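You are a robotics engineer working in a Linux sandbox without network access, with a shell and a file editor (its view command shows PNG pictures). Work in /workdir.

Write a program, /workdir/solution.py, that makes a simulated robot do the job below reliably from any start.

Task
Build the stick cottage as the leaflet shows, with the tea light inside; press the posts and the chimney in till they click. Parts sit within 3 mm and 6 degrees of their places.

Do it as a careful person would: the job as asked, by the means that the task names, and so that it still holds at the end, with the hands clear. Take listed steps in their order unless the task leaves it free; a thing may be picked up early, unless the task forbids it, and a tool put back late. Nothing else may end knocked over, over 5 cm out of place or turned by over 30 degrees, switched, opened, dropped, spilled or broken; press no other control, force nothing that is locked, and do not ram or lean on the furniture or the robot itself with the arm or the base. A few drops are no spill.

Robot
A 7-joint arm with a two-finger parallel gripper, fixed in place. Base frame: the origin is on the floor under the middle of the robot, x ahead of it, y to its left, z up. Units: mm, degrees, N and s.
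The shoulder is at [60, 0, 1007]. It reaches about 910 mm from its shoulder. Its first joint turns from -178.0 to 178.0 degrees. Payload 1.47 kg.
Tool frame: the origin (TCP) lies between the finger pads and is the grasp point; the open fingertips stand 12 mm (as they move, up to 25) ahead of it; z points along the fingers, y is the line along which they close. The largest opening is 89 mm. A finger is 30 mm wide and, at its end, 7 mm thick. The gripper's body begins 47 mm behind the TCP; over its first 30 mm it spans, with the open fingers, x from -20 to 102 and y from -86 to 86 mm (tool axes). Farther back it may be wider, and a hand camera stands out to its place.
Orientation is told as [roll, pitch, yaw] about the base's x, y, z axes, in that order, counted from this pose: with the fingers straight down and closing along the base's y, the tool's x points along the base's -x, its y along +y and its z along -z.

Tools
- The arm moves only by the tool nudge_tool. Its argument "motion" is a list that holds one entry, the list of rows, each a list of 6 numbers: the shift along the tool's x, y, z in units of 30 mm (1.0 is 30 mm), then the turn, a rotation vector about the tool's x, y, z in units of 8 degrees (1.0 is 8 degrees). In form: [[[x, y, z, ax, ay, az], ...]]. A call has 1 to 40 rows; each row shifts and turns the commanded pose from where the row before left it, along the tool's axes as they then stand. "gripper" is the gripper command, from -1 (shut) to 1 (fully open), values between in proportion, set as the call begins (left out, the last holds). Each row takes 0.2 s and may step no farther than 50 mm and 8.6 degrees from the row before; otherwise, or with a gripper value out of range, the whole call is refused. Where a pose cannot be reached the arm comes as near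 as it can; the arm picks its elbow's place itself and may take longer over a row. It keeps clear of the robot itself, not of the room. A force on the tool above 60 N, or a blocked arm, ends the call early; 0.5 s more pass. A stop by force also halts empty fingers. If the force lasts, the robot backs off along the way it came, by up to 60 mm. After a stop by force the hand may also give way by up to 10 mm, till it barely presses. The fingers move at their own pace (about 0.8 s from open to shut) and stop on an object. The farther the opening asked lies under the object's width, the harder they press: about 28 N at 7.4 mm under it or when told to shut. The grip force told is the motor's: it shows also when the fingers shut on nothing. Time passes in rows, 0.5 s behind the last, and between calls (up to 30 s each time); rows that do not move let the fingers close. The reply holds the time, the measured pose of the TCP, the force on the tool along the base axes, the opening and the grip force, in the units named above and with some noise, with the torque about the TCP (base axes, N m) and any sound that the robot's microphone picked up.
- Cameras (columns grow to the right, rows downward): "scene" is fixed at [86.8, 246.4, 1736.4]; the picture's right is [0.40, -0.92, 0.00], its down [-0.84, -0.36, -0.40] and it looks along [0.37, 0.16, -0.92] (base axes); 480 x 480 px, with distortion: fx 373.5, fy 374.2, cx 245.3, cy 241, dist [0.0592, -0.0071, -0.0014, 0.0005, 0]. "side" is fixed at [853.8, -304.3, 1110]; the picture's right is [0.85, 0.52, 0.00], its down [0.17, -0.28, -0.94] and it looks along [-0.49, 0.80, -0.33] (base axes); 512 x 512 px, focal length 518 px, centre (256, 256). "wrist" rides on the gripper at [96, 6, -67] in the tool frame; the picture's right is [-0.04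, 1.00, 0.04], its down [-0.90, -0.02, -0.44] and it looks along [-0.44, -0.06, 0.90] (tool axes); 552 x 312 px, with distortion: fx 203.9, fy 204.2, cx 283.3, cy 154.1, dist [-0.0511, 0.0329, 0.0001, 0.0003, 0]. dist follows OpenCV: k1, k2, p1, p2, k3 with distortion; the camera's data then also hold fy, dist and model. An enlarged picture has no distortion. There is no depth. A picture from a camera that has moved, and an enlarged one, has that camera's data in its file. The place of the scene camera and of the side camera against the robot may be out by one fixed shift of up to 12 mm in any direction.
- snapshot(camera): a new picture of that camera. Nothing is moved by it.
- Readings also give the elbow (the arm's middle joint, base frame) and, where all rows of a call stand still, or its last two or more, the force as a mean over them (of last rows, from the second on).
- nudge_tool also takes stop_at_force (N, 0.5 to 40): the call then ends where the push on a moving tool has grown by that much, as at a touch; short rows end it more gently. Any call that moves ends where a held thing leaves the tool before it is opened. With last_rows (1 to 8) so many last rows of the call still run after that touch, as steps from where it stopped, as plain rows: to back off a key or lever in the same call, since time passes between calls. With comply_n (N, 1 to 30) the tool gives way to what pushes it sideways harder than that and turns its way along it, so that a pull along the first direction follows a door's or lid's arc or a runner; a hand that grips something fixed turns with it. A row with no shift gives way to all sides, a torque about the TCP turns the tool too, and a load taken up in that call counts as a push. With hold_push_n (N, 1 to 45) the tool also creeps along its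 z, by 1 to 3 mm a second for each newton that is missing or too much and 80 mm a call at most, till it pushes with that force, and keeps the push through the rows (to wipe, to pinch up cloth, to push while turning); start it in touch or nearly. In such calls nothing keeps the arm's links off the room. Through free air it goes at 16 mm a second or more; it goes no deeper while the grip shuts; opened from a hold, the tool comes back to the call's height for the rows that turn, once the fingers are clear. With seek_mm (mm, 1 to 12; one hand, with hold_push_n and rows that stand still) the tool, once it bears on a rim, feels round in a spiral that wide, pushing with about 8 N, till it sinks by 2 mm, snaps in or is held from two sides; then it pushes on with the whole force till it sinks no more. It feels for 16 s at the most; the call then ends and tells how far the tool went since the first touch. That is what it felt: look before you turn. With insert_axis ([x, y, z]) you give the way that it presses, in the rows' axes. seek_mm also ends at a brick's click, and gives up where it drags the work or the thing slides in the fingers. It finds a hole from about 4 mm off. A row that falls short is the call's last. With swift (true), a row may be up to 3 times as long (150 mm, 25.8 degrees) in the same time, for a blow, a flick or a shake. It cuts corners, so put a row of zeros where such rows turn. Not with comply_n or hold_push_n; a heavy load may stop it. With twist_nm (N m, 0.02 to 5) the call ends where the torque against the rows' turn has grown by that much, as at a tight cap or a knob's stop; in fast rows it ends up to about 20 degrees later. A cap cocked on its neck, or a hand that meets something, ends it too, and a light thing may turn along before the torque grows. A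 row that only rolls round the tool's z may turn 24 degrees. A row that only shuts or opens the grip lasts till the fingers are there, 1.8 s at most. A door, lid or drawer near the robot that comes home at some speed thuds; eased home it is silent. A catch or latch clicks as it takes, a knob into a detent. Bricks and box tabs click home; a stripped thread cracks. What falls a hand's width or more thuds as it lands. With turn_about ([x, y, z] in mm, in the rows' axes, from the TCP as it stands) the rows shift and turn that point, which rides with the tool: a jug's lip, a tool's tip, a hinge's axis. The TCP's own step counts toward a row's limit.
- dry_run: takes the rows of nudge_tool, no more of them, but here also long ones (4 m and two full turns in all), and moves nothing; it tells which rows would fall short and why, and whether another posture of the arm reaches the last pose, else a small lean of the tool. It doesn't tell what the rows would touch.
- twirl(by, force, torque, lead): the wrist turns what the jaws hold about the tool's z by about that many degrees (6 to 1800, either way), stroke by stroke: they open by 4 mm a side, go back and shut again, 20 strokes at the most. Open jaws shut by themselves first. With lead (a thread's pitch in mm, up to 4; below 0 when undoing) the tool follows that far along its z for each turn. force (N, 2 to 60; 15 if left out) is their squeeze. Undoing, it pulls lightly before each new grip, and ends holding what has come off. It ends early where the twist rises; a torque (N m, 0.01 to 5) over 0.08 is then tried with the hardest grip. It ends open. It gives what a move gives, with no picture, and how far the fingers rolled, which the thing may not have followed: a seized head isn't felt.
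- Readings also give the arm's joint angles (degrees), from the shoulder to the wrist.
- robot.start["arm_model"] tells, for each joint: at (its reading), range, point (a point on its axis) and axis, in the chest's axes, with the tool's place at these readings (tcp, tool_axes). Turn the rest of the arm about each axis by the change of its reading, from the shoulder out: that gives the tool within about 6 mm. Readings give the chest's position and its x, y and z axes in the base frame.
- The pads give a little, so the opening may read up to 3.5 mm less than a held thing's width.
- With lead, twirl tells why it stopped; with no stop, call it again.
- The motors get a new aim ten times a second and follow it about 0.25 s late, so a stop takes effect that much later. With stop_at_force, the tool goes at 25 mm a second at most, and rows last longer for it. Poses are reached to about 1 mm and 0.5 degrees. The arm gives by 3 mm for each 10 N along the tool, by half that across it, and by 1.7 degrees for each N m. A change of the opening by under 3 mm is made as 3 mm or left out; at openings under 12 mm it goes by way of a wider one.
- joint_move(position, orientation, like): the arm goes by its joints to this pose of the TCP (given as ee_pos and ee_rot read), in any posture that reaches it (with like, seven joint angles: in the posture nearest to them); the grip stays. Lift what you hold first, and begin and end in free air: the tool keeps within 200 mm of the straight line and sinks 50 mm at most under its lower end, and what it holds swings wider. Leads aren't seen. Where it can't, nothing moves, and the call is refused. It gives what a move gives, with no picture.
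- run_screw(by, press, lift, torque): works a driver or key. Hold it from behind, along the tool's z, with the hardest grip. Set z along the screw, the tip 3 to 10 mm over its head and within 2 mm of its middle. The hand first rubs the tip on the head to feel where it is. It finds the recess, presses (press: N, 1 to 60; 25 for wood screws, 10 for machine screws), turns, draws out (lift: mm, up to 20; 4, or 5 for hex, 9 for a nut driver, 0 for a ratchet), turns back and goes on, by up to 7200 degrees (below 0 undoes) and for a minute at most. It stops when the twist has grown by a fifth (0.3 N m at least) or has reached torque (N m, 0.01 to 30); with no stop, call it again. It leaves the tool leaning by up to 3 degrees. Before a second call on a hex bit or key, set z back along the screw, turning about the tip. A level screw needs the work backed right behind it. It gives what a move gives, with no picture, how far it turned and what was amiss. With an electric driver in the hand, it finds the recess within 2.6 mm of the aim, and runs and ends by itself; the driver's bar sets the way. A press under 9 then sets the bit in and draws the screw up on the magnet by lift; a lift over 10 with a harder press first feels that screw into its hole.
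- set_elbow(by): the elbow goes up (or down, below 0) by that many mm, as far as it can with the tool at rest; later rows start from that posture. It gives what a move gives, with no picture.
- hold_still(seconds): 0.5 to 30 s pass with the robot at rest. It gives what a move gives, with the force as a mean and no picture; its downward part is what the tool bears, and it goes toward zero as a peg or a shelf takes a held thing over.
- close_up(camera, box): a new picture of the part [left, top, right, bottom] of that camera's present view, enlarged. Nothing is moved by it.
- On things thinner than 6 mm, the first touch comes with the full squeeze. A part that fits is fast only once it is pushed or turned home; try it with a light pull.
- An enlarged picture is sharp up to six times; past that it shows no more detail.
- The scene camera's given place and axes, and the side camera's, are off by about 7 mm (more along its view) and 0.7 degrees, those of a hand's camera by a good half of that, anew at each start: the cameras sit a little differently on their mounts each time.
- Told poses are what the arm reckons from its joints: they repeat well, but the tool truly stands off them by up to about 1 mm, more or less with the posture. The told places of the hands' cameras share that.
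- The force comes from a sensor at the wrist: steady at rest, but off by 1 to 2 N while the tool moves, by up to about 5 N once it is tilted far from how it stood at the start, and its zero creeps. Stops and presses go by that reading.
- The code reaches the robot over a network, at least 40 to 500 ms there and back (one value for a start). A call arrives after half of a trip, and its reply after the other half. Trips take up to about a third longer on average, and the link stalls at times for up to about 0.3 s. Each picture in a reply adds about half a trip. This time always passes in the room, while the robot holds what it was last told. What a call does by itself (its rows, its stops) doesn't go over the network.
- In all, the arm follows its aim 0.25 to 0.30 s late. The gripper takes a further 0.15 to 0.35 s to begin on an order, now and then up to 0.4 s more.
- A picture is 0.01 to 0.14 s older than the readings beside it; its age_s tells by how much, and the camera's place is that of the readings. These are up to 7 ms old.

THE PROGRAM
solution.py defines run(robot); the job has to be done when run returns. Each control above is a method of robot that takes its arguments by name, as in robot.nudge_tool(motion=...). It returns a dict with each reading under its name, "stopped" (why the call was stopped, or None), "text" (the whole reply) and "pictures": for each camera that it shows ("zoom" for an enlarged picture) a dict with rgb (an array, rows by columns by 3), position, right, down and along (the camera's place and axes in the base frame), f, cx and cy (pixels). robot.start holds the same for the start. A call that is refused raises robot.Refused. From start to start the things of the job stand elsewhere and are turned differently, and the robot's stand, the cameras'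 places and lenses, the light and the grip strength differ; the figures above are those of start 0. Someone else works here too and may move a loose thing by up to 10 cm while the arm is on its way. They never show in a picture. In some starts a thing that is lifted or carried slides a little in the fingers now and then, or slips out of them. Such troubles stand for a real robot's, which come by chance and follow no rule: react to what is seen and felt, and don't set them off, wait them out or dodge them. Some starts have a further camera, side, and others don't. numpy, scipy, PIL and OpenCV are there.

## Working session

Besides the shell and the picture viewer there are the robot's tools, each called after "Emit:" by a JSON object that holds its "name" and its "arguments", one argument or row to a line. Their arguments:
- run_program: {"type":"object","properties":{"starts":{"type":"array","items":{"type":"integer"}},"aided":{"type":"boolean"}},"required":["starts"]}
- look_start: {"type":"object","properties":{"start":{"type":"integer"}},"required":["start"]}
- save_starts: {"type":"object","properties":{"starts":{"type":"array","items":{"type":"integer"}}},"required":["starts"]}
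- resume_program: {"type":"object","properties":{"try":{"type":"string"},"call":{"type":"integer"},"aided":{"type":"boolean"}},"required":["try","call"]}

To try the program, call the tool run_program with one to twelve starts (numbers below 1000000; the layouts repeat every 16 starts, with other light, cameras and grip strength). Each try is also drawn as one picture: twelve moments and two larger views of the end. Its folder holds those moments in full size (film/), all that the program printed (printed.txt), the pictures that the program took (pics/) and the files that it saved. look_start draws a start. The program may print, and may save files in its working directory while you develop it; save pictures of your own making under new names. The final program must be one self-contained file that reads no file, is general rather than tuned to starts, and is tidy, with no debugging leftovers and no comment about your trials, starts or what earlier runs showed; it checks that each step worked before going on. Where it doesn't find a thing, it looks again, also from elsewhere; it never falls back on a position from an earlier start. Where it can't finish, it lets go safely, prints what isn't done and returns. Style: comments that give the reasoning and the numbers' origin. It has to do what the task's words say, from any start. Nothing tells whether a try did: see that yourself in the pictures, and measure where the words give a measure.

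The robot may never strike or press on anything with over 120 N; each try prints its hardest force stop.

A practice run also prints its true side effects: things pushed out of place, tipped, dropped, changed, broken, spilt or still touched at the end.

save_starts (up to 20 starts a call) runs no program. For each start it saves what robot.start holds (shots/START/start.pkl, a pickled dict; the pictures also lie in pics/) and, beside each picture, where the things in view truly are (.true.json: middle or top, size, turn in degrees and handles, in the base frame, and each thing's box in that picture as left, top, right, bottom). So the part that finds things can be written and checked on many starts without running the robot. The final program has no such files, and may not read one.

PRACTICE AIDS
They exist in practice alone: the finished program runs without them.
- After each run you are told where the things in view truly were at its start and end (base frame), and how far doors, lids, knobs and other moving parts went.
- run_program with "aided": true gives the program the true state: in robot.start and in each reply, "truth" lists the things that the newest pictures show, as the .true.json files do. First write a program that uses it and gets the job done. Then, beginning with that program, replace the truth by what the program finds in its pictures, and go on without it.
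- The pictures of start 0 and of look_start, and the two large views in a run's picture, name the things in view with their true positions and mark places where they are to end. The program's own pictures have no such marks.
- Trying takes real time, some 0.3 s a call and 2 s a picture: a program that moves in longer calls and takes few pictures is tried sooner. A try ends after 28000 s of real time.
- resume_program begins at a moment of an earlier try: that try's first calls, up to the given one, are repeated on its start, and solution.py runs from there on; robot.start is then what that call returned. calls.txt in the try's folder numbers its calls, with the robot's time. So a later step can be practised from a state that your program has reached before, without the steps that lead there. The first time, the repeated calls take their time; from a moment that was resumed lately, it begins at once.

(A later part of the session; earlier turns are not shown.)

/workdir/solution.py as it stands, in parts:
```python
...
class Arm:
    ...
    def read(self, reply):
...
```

```bash
cd /workdir && cat src/70_finding.py src/75_planning.py src/90_run.py
```

```text
# ----------------------------------------------------------------------------
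# Finding loose parts, however they lie, in views from several sides.
# ----------------------------------------------------------------------------


def paint_cue(view, part, scene):
    """Two layers: where the part's paint shows and no known thing accounts for it, and where the view counts:
    not on the fingers, and not far off."""
    rgb, colour, level = view.rgb(), part.kind.colour, scene.levels[0]
    like = likeness(rgb, colour)
    pixels = np.dstack(np.meshgrid(*[(np.arange(64) + 0.5) / 64 * n for n in view.size])).reshape(-1, 2)
    ground = view.on_level(pixels, level)
    counts = ramp(norm(ground - view.eye, axis=1), 650, 450)
    if colour in ("wood", "white"):
        # The table has these colours too, but over wide and even areas; the floor and the leaflet are left out.
        value, grain = np.maximum.reduce(cv2.split(rgb)), 1.2 * (view.eye[2] - level) / view.f
        window = np.ones((int(6 / grain) * 2 + 1,) * 2, np.uint8)
        contrast = 1 - cv2.erode(value, window) / (cv2.dilate(value, window) + 1)
        like *= ramp(contrast, 0.18, 0.35) if colour == "wood" else ramp(contrast, 0.05, 0.12)
        counts *= scene.in_work_area(ground, 5)
    like[view.silhouette(scene.things(part), colour)] *= 0.35
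    free = ~view.silhouette(view.hand)
    free[[0, -1]] = free[:, [0, -1]] = False
    free = free * cv2.resize(np.float32(255 * counts).reshape(64, 64), tuple(view.size))
    return cv2.merge([np.uint8(like * free), np.uint8(free)])


def coverage(views, cues, points):
    """For each row of points, the share that shows in the paint. Fewer than two views don't count in full."""
    sums, middles = np.zeros((len(points), 2)), points.mean(1)
    for view, cue in zip(views, cues):
        rows = view.holds(view.project(middles), -0.25 * view.f)
        if rows.any():
            shown = sample(cue, cv2.perspectiveTransform(np.float32(points[rows]), view.matrix))
            sums[rows] += cv2.reduce(shown, 1, cv2.REDUCE_AVG, dtype=cv2.CV_32F)[:, 0] / 255
    return sums[:, 0] / np.maximum(sums[:, 1] + 0.3, 2.3)


@lru_cache(maxsize=None)
def painted_points(shape, colour, count=60):
    """Points spread evenly over those faces of the shape that have the paint, drawn in a little."""
    points = Shape([(colour, c) for c, paint in zip(shape.solids, shape.colours) if paint == colour]).skin
    points = points[shape.depth(points) > -0.1]
    chosen, distance = [], norm(points - points.mean(0), axis=1)
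    for _ in range(count):
        chosen.append(points[distance.argmax()])
        distance = np.minimum(distance, norm(points - chosen[-1], axis=1))
    return 0.9 * np.array(chosen) + 0.1 * points.mean(0)


def likely_poses(part, views, scene, centre, reach):
    """Poses within reach of the centre at which all views show the part's paint, each with that share.
    For every way of lying, random ones are tried, and the best are shaken, less and less, into place."""
    kind, random = part.kind, np.random.default_rng(0)
    cues = [paint_cue(view, part, scene) for view in views]
    model = painted_points(part.shape, kind.colour) - part.shape.middle
    hull = part.shape.hull - part.shape.middle

    x, y = (a.ravel() for a in np.meshgrid(*[np.arange(-reach, reach, 6.0)] * 2))
    ground = (centre + np.c_[x, y, 0 * x])[np.hypot(x, y) < reach]
    ground = ground[scene.in_work_area(ground)]
    ground[:, 2] = scene.floor(ground)
    seeds = np.vstack([ground + h * UP for h in np.arange(3, 20 + 1.2 * part.shape.radius, 9)])
    odds = coverage(views, cues, seeds[:, None])
    if not np.any(odds > 0.2):
        return []

    def merit(R, at):
        lowest = at[:, 2] + (R[:, 2] @ hull.T).min(1)
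        sunk, afloat = scene.levels[0] - 1 - lowest, lowest - scene.floor(at) - 3
        return (coverage(views, cues, at[:, None] + model @ R.transpose(0, 2, 1)) * scene.in_work_area(at, 15)
                - 0.03 * np.maximum(sunk, 0) - 0.003 * np.maximum(afloat, 0))

    def best_apart(R, at, score, count, apart):
        """The best tries that differ in place or in how the part's bulk lies."""
        bulk = (R @ np.cov(model.T) @ R.transpose(0, 2, 1)).reshape(-1, 9) / model.std()
        marks, left, chosen = np.c_[at, bulk / 2, R[:, :, 2] * 10], score.copy(), []
        for _ in range(count):
            chosen.append(left.argmax())
            left[norm(marks - marks[chosen[-1]], axis=1) < apart] = -9
        return R[chosen], at[chosen], score[chosen]

    found, count = [], 2500
    for rest in [UPRIGHT, *kind.rests, None]:   # None: leaning any way
        if rest is None:
            R = Rotation.from_quat(random.normal(size=(count, 4))).as_matrix()
        else:
            R = Rotation.from_rotvec(np.outer(random.uniform(0, 2 * np.pi, count), UP)).as_matrix() @ rest[:3, :3]
        at = seeds[random.choice(len(seeds), count, p=odds ** 6 / np.sum(odds ** 6))]
        at = at - np.einsum("nij,nj->ni", R, model[random.integers(len(model), size=count)])
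        at[:, 2] = scene.floor(at) - (R[:, 2] @ hull.T).min(1)
        R, at, score = best_apart(R, at, merit(R, at), 12, 10)
        for size in np.geomspace(max(5, part.shape.radius / 7), 0.8, 15):
            jolts = random.normal(size=(12, 24, 6)) * size * random.random((12, 24, 1))
            jolts[:, 0] = 0
            jolts[..., 2:5] *= rest is None
            turns = Rotation.from_rotvec(jolts[..., 3:].reshape(-1, 3) * 1.5 / part.shape.radius).as_matrix()
            R, at = turns @ R.repeat(24, axis=0), (at[:, None] + jolts[..., :3]).reshape(-1, 3)
            score = merit(R, at)
            best = np.arange(12) * 24 + score.reshape(-1, 24).argmax(1)
            R, at, score = R[best], at[best], score[best]
        for axes, middle, painted in zip(*best_apart(R, at, score, 3, 14)):
            T = pose(middle, axes) @ pose(-part.shape.middle)
            if not any(np.allclose(T, other) for other, _ in found):
                found.append((T, painted))
    enough = max(0.15, 0.7 * max(painted for _, painted in found))
    return [(T, painted) for T, painted in found if painted > enough]


def unrest(part, T):
    """By how many degrees the part leans out of the nearest way in which it can lie on a level top."""
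    return min(angle(T[2, :3], (rest @ spin)[2, :3]) for rest in [UPRIGHT, *part.kind.rests] for spin in part.kind.spins)


def spot(part, views, scene, centre, reach, hunches=()):
    """The part's likeliest pose in these views, by paint and then by outline, and how well it shows (0 to 1)."""
    about_middle = pose(part.shape.middle)

    def tried(T, painted):
        middle = apply(T, part.shape.middle)
        near = sorted((v for v in views if v.holds(v.project(middle), -20)), key=lambda v: v.grain(middle))[:7]
        reaches = (9, 6, 4, 2, 1) if part.shape.radius > 60 else (4, 3, 2, 1)
        T, share = fit(part.shape, T, near, scene.things(part), (4, 4, 4, 8, 8, 15), reaches)
        note('   cand', part.name, apply(inv(scene.kit), middle).round(), round(angle(T[:3, 2], UP)), painted, share)  #DBG
        return T, painted, np.sqrt(painted * share) - 0.05 * ramp(unrest(part, T), 10, 40)

    found = []
    for T, painted in [(T, 0.7) for T in hunches] + likely_poses(part, views, scene, centre, reach):
        found.append(tried(T, painted))
        if found[-1][2] > 0.68:   # wrong poses stay under 0.6
            break
    if not found:
        return None, 0.0
    # The paint hardly tells which end is which, or how a post is turned about its length.
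    for turns in ([ON_HEAD], [turn(0, 0, 30), turn(0, 0, 60)] if part.kind is POST else []):
        T, painted, _ = max(found, key=lambda f: f[2])
        found += [tried(T @ about_middle @ Q @ inv(about_middle), painted) for Q in turns]
    T, _, quality = max(found, key=lambda f: f[2])
    if part.kind.colour in ("pink", "teal"):   # alike either way up; one that toppled has its foot toward where it fell
        fell = np.zeros(3) if part.last_seen is None else (apply(T, part.shape.middle) - part.last_seen[:3, 3]) * (1, 1, 0)
        if T[:3, 2] @ (UP + 0.3 * unit(fell)) < 0:
            T = T @ about_middle @ ON_HEAD @ inv(about_middle)
    return scene.grounded(part, T), quality


# ----------------------------------------------------------------------------
# Choosing how to take a part so that the same hold can put it where it belongs.
# ----------------------------------------------------------------------------

PAD_HALF_WIDTH = 15.5
LEAST_ROOM = 1.2    # between the hand and other things
FLOOR_ROOM = 0.4    # under the fingertips; should they touch, the arm gives
DEPTHS = (8, 5, 3, 2, 1.4, 1)   # how far within a pad's edge a part may be held where there is no room for more
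LEAN = 13.0         # of a panel left on a post: it then stands even at a friction of 0.15
EASY = 55.0         # the cost up to which a plan needs no second thought; standing a part up costs about 35


@dataclass
class Plan:
    taking: np.ndarray   # the tool's pose in the part's frame as the fingers close
    hold: np.ndarray     # the same once the part has turned to the pads
    approach: float      # the opening with which the hand comes
    width: float         # of the part between the pads
    spin: np.ndarray     # which of the part's like-looking turns goes to the goal
    short: float         # how far over the goal the hand has to let go
    release: float       # the opening with which it leaves
    cost: float


def backed_off(tool, distance):
    """The tool drawn back from a part, as nearly upward as the fingers on both sides of it allow."""
    across = tool[:3, 1]
    away = unit(UP - across[2] * across) if abs(across[2]) < 0.7 else -tool[:3, 2]
    return pose(away * distance) @ tool


def levelled(part, T):
    """The same pose for a round part, but spun so that its y is level."""
    if part.kind.folds != ROUND or abs(T[2, 2]) > 0.99:
        return T
    return T @ turn(0, 0, heading(T[2, :3]))


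def pad_places(grip, width):
    """Where on the pads the anchor may lie: arrays of the cost, and of the tool's shift from the anchor."""
    costs, shifts = [], []
    for bite, inset, side in itertools.product({grip.bite, *DEPTHS}, (PAD_HALF_WIDTH, 11, *DEPTHS), (1, -1)):
        if grip.least <= bite <= grip.bite and inset >= max(grip.least, min(bite, 3)) and side * inset > -PAD_HALF_WIDTH:
            costs.append(grip.cost + 40 * (1 / (bite + 1) - 1 / (grip.bite + 1) + 1 / (inset + 1) - 1 / (PAD_HALF_WIDTH + 1)))
            shifts.append(shift(side * (PAD_HALF_WIDTH - inset), 0, bite - fingertip(width)))
    return np.array(costs), np.array(shifts)


@lru_cache(maxsize=1)
def holds(part, scale):
    """Arrays of cost, width, askew, taking and hold, with a row for each grip, side of approach and place on the pads."""
    rows = []
    for grip in part.kind.grips:
        anchor, edgewise = np.array(grip.anchor) * scale, grip.width > 50
        for askew in range(-grip.askew, grip.askew + 1, 6 if edgewise else 3):
            width = grip.width * scale * np.cos(np.radians(askew * edgewise))
            costs, shifts = pad_places(grip, width)
            if askew and not edgewise:   # a part that has yet to turn needs the full bite
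                costs, shifts = (a[shifts[:, 2, 3] == shifts[:, 2, 3].max()] for a in (costs, shifts))
            for swing in range(-165, 181, 15):
                ahead = turn(*grip.axis * swing)[:3, :3] @ (EY if grip.axis[2] else -UP)
                square = pose(anchor, np.c_[np.cross(grip.axis, ahead), grip.axis, ahead])
                taking, hold = square @ turn(askew, 0, 0), square
                if edgewise:   # it stays askew, so the hand goes deeper until both edges are on the pads
                    deeper = EY * np.sign(ahead[1]) * width / 2 * abs(np.tan(np.radians(askew)))
                    taking = hold = pose(anchor) @ turn(*np.cross(grip.axis, EY) * askew) @ pose(deeper - anchor) @ square
                # The camera looks at the pads from 49 degrees off the fingers; end on, it can't tell how a part has tipped.
                blind = part.kind.wobble and abs((square @ turn(0, -49, 0))[2, 2]) > 0.92
                rows.append((costs + 1.5 * abs(askew) + 25 * blind, 0 * costs + width, 0 * costs + askew,
                             taking @ shifts, hold @ shifts))
    return [np.concatenate(column) for column in zip(*rows)]


def slant(tool):
    return np.degrees(np.arccos(np.clip(-tool[..., 2, 2], -1, 1)))


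def slant_cost(tool):
    """A hand that lies nearly flat brings the wrist close to the table and to the robot's stand."""
    return slant(tool) ** 2 / 150 + 0.7 * np.maximum(slant(tool) - 60, 0)


def strain(joints):
    """A cost for a wrist turned near its end or near straight, and for an elbow near straight or folded."""
    return (0.2 * max(0, abs(joints[6]) - 135) + 0.3 * max(0, 20 - joints[5])
            + 0.3 * max(0, 55 - joints[3], joints[3] - 150))


class Planner:
    def __init__(self, arm, scene, part, shunned=()):
        self.arm, self.scene, self.part = arm, scene, part
        self.shunned = shunned   # tool poses that have been tried in vain
        self.points = scene.obstacles(part)
        self.spins = np.array(part.kind.spins)
        self.berths, self.postures = {}, {}

    def berth(self, tool, width, spare):
        """If the hand has room at this pose to open and to leave upward: (cost, opening)."""
        if (key := (tool.round(1).tobytes(), spare)) in self.berths:
            return self.berths[key]
        options = []
        if (self.scene.floor_room(tool, width) >= FLOOR_ROOM
                and not any(distance < 25 and turned < 12 for distance, turned in (gap(tool, T) for T in self.shunned))):
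            hand = apply(tool, hand_boxes(round(FULL_OPENING))[2])
            near = between(self.points, hand.min(0) - 25, hand.max(0) + 25)
            for play in (2, 3, 0.7 * spare, spare):   # on each side of the part
                opening = np.clip(width + 2 * play, 12, FULL_OPENING)   # the fingers get to less than 12 mm only by way of more
                if self.scene.floor_room(tool, opening) < FLOOR_ROOM or room(near, tool, opening, 3) < LEAST_ROOM:
                    break
                free = min(room(near, backed_off(tool, d), opening, 8) for d in (0, 10, 20, 35, 55, 80))
                if free < LEAST_ROOM:
                    break
                options.append((40 * (1 / free - 1 / 8) + 40 * (1 / play - 1 / spare), opening))
        return self.berths.setdefault(key, min(options, default=None))

    def posture(self, tool, hold, guided):
        """Joint angles for this pose if the arm can also lift the part from there, or None. Far out it has to lean
        for that: a groove's 0.6 mm of play allow 0.7 degrees at the bottom and 4 at its mouth, so far up."""
        q = None
        for height, lean in ((130, 12), (guided, 4), (0, 0.7)):
            T = self.arm.eased(raised(tool, height), inv(hold))
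            if gap(T, tool)[1] > lean:
                return None
            if (key := ((T[:3] * (10, 10, 10, 0.1)).round() + 0.0).tobytes()) not in self.postures:
                self.postures[key] = self.arm.posture(T)
            if (q := self.postures[key]) is None:
                return None
        return q

    def possible(self, tools, widths, most_slant, most_roll):
        """A quick sieve for an array of tool poses (holds by spins): within reach, and the fingertips over the floor."""
        can = (slant(tools) < most_slant) & (np.abs(tools[..., 2, 1]) < np.sin(np.radians(most_roll))) & self.arm.reaches(tools)
        for x, side in itertools.product((-PAD_HALF_WIDTH, PAD_HALF_WIDTH), (-1, 1)):
            width = widths[np.nonzero(can)[0]]
            corner = np.c_[0 * width + x, side * (width / 2 + 6.5), fingertip(width), 0 * width + 1]
            tips = np.einsum("nij,nj->ni", tools[can][:, :3], corner)
            can[can] = tips[:, 2] - self.scene.floor(tips, spread=2.0) >= FLOOR_ROOM
        return can

    def plan(self, start, goal, may_drop, dearest=np.inf):
        """The cheapest way to bring the part from one pose to another in one hold, or None.
        An upright hand, a full bite, room all round and joints far from their ends are cheap."""
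        starts, goals = levelled(self.part, start) @ self.spins, levelled(self.part, goal) @ self.spins
        costs, widths, askews, takings, holdings = holds(self.part, self.scene.scale)
        picks, places = starts @ takings[:, None], goals @ holdings[:, None]
        can_pick, can_place = self.possible(picks, widths, 80, 62), self.possible(places, widths, 92, 26)
        if self.scene.in_holder(self.part, start):   # there it can't turn to the pads
            can_pick[np.abs(askews) > 3] = False
        least = costs + sum(np.where(can, slant_cost(T), np.inf).min(1) for can, T in ((can_pick, picks), (can_place, places)))
        best, drops = None, [short for short in (0, 1.5, 3, 6, 12, 24, 48) if short <= may_drop]
        for i in np.argsort(least):
            if least[i] >= dearest - 2:
                break
            width, taking, hold = widths[i], takings[i], holdings[i]
            takes = [(T, *berth) for T in picks[i, can_pick[i]] if (berth := self.berth(T, width, 9))]
            if not takes or room(self.part.shape.skin, hold, width + 8, 2) < 1:   # the part itself may be in the way
                continue
            puts = []
            for end in goals[can_place[i]]:
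                for short in drops:
                    if berth := self.berth(raised(end @ hold, short), width, 5):
                        puts.append((end, short, *berth))
                        break
            for (T, take_cost, approach), (end, short, put_cost, release) in itertools.product(takes, puts):
                total = costs[i] + slant_cost(T) + slant_cost(end @ hold) + take_cost + put_cost + 3 * np.sqrt(short)
                if (total > dearest or (q := self.posture(T, hold, 20)) is None
                        or (p := self.posture(end @ hold, hold, may_drop + 6)) is None):
                    continue
                total += strain(q) + strain(p) + np.abs(q - p).max() / 60
                if total < dearest:
                    spun, dearest = inv(start) @ T @ inv(taking), total
                    best = Plan(spun @ taking, spun @ hold, approach, width, inv(goal) @ end @ inv(spun), short, release, total)
        return best

    def free_spots(self, count=2):
        """Level places at an easy reach with the most room round them."""
        scene, reach = self.scene, self.part.shape.radius + 8
        x, y = (a.ravel() for a in np.meshgrid(np.arange(-420, 421, 15.0), np.arange(-120, 121, 15.0)))
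        spots = apply(scene.kit, np.c_[x, y, 0 * x])
        spots = spots[(scene.floor(spots, reach) == scene.levels[1]) & (scene.floor(spots, -reach) == scene.levels[1])]
        tall = self.points[self.points[:, 2] > scene.levels[1] + 22]
        free, airy = (cKDTree(points[:, :2]).query(spots[:, :2])[0] for points in (self.points, tall))
        merit = np.minimum(free, reach + 20) + 0.4 * np.minimum(airy, 150) - 0.1 * np.abs(norm(spots - self.arm.shoulder, axis=1) - 600)
        merit[free < reach] = -np.inf
        while count and merit.size and merit.max() > -np.inf:
            yield (best := spots[merit.argmax()])
            merit[norm(spots - best, axis=1) < 120], count = -np.inf, count - 1

    def waystations(self):
        """Poses in which the part can be put down safely: in a free holder, or lying on the kit board."""
        part = self.part
        yield from self.scene.free_holders(part) if part.kind.steady else self.leaning_poses()
        for at, rest, yaw in itertools.product(self.free_spots(), part.kind.steady, (0, 45, -45, 90, -90, 135, -135, 180)):
            T = turn(0, 0, heading(at - self.arm.shoulder) - 90 + yaw) @ rest @ pose(-part.shape.middle)
            yield pose(at - UP * apply(T, part.shape.hull)[:, 2].min()) @ T

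    def leaning_poses(self):
        """A panel is too thin to stand free, and its holders have no lead-in. It is stood on its end instead and
        leant on a post like a ladder, which any hold can do and from where it can be taken by its faces."""
        scene, shape = self.scene, self.part.shape
        posts = [p.pose for p in scene.parts if p.kind is POST and p.seated]
        foot = shift(0, -(8 + 84 * np.tan(np.radians(LEAN))) * scene.scale - 3, 0)   # 2 mm clear until it is let go
        for post, side, end in itertools.product(posts[::-1], (0, 90, -90), (90, -90)):
            T = pose(post[:3, 3], scene.base.pose[:3, :3]) @ turn(0, 0, side) @ foot @ turn(-LEAN, 0, 0)
            T = T @ shift(0, 0, shape.high[0]) @ turn(0, end, 0) @ pose(-shape.middle)
            if scene.fits_at(self.part, T, margin=0.5):
                yield T

    def detour(self, start, goal, may_drop, direct_cost=np.inf):
        """Where no one hold will do well: a place to put the part down and take it anew, and the plan to get there."""
        best, dearest, stations = None, 1.3 * direct_cost, []
        for station in self.waystations():
            if onward := self.plan(station, goal, may_drop, min(direct_cost - 15, 2 * EASY)):
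                stations.append((onward.cost, station))
        for onward_cost, station in sorted(stations, key=lambda option: option[0]):
            if there := self.plan(start, station, 3, dearest - onward_cost):
                best, dearest = (station, there), there.cost + onward_cost
        return best


# ----------------------------------------------------------------------------
# The job.
# ----------------------------------------------------------------------------


@dataclass
class Step:
    number: int   # on the leaflet
    part: str
    place: tuple  # of the part's origin on its host
    yaw: float = 0.0
    host: str = "baseboard"

    def __str__(self):
        return f"step {self.number} ({self.part})"


# The leaflet's first step, the baseboard, lies ready.
STEPS = [*(Step(2, "post", (*at, 0)) for at in SOCKETS),
         Step(3, "tea light", (*RECESS, -8)),
         Step(4, "plain wall", (0, 88, 0)),
         *(Step(5, "window panel", (x, 28, 0), yaw=90) for x in (60, -60)),
         Step(6, "door panel", (0, -32, 0)),
         Step(7, "roof", (*RECESS, 83.5)),
         Step(8, "chimney", (0, 0, 70.5), host="roof"),
         *(Step(9, "fence", (*at, -12)) for at in SLOTS)]


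def run(robot):
    robot = Counted(robot)  #DBG
    arm, builder, to_do = Arm(robot), None, list(STEPS)
    try:
        builder = Builder(arm, calibrate(arm, find_baseboard(arm)))
        keep('scene', base=builder.scene.base.pose, scale=builder.scene.scale, start={k: v for k, v in robot.start.items() if k != 'pictures'}, lens=dict(arm.lens))  #DBG
        builder.survey()
        while to_do:
            builder.carry_out(to_do[0])
            del to_do[0]
        builder.pilot.view_from(builder.scene.base.middle, builder.pilot.outward(builder.scene.base.middle) + 150, 50, 400)
        arm.enlarge()  #DBG
        print("The cottage is built.")
    except (Mishap, Hopeless, robot.Refused) as trouble:
        note(traceback.format_exc())  #DBG
        if builder is not None:
            with suppress(Mishap, robot.Refused):
                builder.recover()
        print(f"Stopped: {trouble}. Not done: {', '.join(map(str, to_do))}.")
    except Exception: note(traceback.format_exc())  #DBG
```

```bash
cd /workdir && python3 build.py && python3 -c "import ast;ast.parse(open('solution.py').read())" && cat build.py dev/recase.py dev/sm.py dev/drop.py dev/lib.py | head -260
```

```text
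1962 lines
import glob,sys,re
final='final' in sys.argv
extra=[a for a in sys.argv[1:] if a.endswith('.py') and a[0]!='+']
out=''
for f in sorted(glob.glob('/workdir/src/*.py')):
    if final and 'debug' in f: continue
    if extra and f.split('/')[-1].startswith('9'): continue
    t=open(f).read()
    if final: t=''.join(l for l in t.splitlines(True) if not l.rstrip().endswith('#DBG'))
    out+=t
for e in extra+[a[1:] for a in sys.argv[1:] if a[0]=='+']: out+=open(e).read()
compile(out,'solution.py','exec')
open('/workdir/solution.py','w').write(out.rstrip()+'\n')
print(len(out.splitlines()),'lines')
import sys; sys.path.insert(0,'/workdir/dev')
from plans import *
import resource
C=pickle.load(open('/workdir/st/cases.pkl','rb'))
for key in list(C)[int(sys.argv[1])::2] if len(sys.argv[1])==1 else sys.argv[1:]:
    arm,sc,part,goal=state(*C[key]); part.pose=sc.grounded(part,part.pose); t0=time.time(); print(key,part.name,full(Planner(arm,sc,part),part.pose,goal),'%.0fs %dMB'%(time.time()-t0,resource.getrusage(0).ru_maxrss/1024),flush=True)
# summary of a run: mishaps and final truth against the seats
import sys; sys.path.insert(0,'/workdir/dev')
from lib import *
import re
SE={'grooved post':[(x,y,41,0,90) for x,y in SOCKETS],'battery tea light':[(0,28,10.5,0,1)],'plain wall panel':[(0,88,39.6,0,180)],'window panel':[(x,28,39.6,90,180) for x in(-60,60)],'door panel':[(0,-32,39.6,0,180)],'stick roof':[(0,28,119.5,0,180)],'chimney':[(0,28,162.5,0,1)],'picket fence':[(x,y,11.5,0,180) for x,y in SLOTS]}
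for d in sorted(glob.glob('/workdir/runs/%03d_start*'%int(sys.argv[1])),key=lambda d:int(d.split('start')[1])):
    s=int(d.split('start')[1])
    if len(sys.argv)>2 and str(s) not in sys.argv[2:]: continue
    if not os.path.exists(d+'/log.txt'): continue
    L=open(d+'/log.txt').read().splitlines(); out=[]; step=''
    for l in L:
        m=re.match(r' +\.(\d+) t(\d+)',l)
        if m: call,t=m.groups()
        if l.startswith('STEP'): step=l[5:9]
        if l.startswith('MISHAP') and ('left the tool' in l or 'DROPPED' in l): out.append('%s@%s:%s'%(step,call,'DROP' if 'DROPPED' in l else 'SLIP'))
        elif l.startswith('MISHAP'): out.append('%s@%s:%s'%(step,call,l[7:75]))
        if l.startswith('SLID') and not (out and out[-1].startswith(step+'@'+call)): out.append('%s@%s:SLID'%(step,call))
        if l.startswith('PLAN') and ' False ' in l: out.append(step+':detour')
        if l.startswith('lowered') and float(l.replace('[',' ').replace(']',' ').split()[3])>3.5: out.append('%s@%s:rim'%(step,call))
        if l.startswith('searched'): out.append('s%s'%re.search(r'-?\d\.\d\d',l).group())
        if 'heard' in l and 'snap' not in l and 'thud' not in l: out.append('%s@%s:%s'%(step,call,l[l.index('heard')+8:]))
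        if re.match(r'\w*\.?\w*(Error|Hopeless|NoWay|Mishap|Refused)',l): out.append('!! '+l[:110])
    res=''
    try:
        R=records(d); P=[r for r in R if r['what']=='pic']; sc=scene_of(d); TT=P[-1]['truth']
        if TT:
            b=[t for t in TT if t['name']=='garden baseboard']; B=sc.base.pose.copy()
            if b: res='creep %.1f '%norm(b[0]['centre'][:2]-B[:2,3]); B[:2,3]=b[0]['centre'][:2]
            e=[(min(norm(apply(B,np.array(q[:3])*sc.scale)-t['centre']) for q in SE[t['name']]),t['tilt'],t['name']) for t in TT if t['name'] in SE]
            res+='n%d worst %.1f %s tilt %d'%(len(e),max(e)[0],max(e)[2][-5:],max(x[1] for x in e))
    except Exception as ex: res=repr(ex)[:40]
    print('%d(L%d) t%s snaps %d %s %s|'%(s,s%16,t,sum('snap' in l for l in L),'BUILT' if 'is built' in open(d+'/printed.txt').read() else 'FAIL',res),'; '.join(out)[:1500])

_WHICH = {'plain wall': 1, 'window panel': 1, 'door panel': 1, 'roof': 1, 'chimney': 1, 'tea light': 1, 'fence': 1, 'post': 0}
_try, _carry = Pilot.try_to_go, Builder.carry_out
def _try_to_go(self, goal, opening=None, onward=()):
    arm = self.arm
    if arm.held is not None and _WHICH[arm.held.name] > 0:
        arm.raise_elbow()
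        for way in self.routes(goal, arm.opening):
            if arm.can_follow(way + list(onward)):
                _WHICH[arm.held.name] -= 1
                k = int(np.random.default_rng(int(abs(goal[0, 3]) * 100)).integers(1, max(2, len(way) - 2)))
                arm.follow(way[:k], rest=0)
                with suppress(Mishap): arm.follow(way[k:k + 4] or way[-1:], opening=arm.opening + 10)
                with suppress(Mishap): arm.set_opening(0)
                raise Mishap('DROPPED')
    return _try(self, goal, opening, onward)
def _carry_out(self, step):
    try: _carry(self, step)
    except Hopeless as e:
        note('Hopeless', e)
        if step.part == 'post': raise
        self.recover()
        self.dev_part.seated = True
Pilot.try_to_go, Builder.carry_out = _try_to_go, _carry_out
import glob,pickle,sys,os,time
sys.path.insert(0,'/workdir')
from mont import mont
for _f in sorted(glob.glob('/workdir/src/[1-8]*.py')): exec(compile(open(_f).read(),_f,'exec'))
np.set_printoptions(suppress=True,linewidth=200,precision=2)
def draw(view,things,others=(),k=2,im=None,all_edges=False,col=(255,0,0)):
    if im is None: im=cv2.resize(np.clip(view.rgb(),0,255).astype(np.uint8)[...,::-1],None,fx=k,fy=k,interpolation=cv2.INTER_CUBIC)
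    for i,(sh,T) in enumerate(things):
        o=outline(view,sh,T,list(others)+things[:i]+things[i+1:],spacing=3)
        for p in view.project(apply(T,o.points)):
            q=(p+.5)*k-.5; cv2.circle(im,(int(round(q[0])),int(round(q[1]))),1 if k>1 else 0,col,-1)
    return im
def records(d):
    out=[]
    with open(d+'/log.pkl','rb') as f:
        while True:
            try: out.append(pickle.load(f))
            except EOFError: break
    return out
def view_of(r,C=None,B=None):
    p=dict(r['pic']); p['rgb']=cv2.imdecode(p['rgb'],1)
    v=View(p,r['C'] if C is None else C,r.get('B',1.0) if B is None else B,[(finger_shape(round(r['w'])),r['tool'])]); v.raw=p['rgb']; v.tool=r['tool']; v.truth=r.get('truth'); v.w=r['w']
    return v
def rundir(n,s): return '/workdir/runs/%03d_start%d'%(n,s)
def pics(d): return [r for r in records(d) if r['what']=='pic']
def scene_of(d):
    r=[r for r in records(d) if r['what']=='scene'][0]; return Scene(r['base'],r['scale'])
def truths(P):
    out={}
    for p in P:
        for t in p.get('truth') or []:
            k=[k for k in out if k[0]==t['name'] and norm(np.subtract(k[1],t['centre']))<4]
            if not k: out[(t['name'],tuple(t['centre']))]=t
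    return list(out.values())
TN={'roof':'stick roof','plain wall':'plain wall panel','window panel':'window panel','door panel':'door panel','chimney':'chimney','tea light':'battery tea light','post':'grooved post','fence':'picket fence'}
def versus(part,T,TT):
    c=apply(T,part.shape.middle); t=min([t for t in TT if t['name']==TN[part.name]],key=lambda t:norm(c-t['centre']))
    per=360/part.kind.folds
    return c-t['centre'],(heading(T[:3,0])-t['yaw']+per/2)%per-per/2,angle(T[:3,2],UP),t['tilt']
def set_truth(sc,TT):
    used=[]
    for part in sc.parts:
        t=[t for t in TT if t['name']==TN[part.name] and t not in used][0]; used.append(t); part.pose=pose(t['centre'])@turn(0,0,t['yaw'])@pose(-part.shape.middle)
class Fake:
    class Refused(Exception): pass
    def __init__(s,d):
        r=[r for r in records(d) if r['what']=='scene'][0]; s.start=dict(r['start'],pictures={'wrist':r['lens']})
def state(d,k=-1):
    R=records(d); r=[r for r in R if r['what']=='plan'][k]; sc=scene_of(d); sc.base.pose=r['base']
    for p,T,s in zip(sc.parts,r['poses'],r['seated']): p.pose=T; p.seated=s
    return Arm(Fake(d)),sc,sc.parts[r['index']],r['goal']
def holds_of(d):
    R=records(d); P=[r for r in R if r['what']=='pic']
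    return [(r,P[r['at']-1]) for r in R if r['what']=='hold']
```

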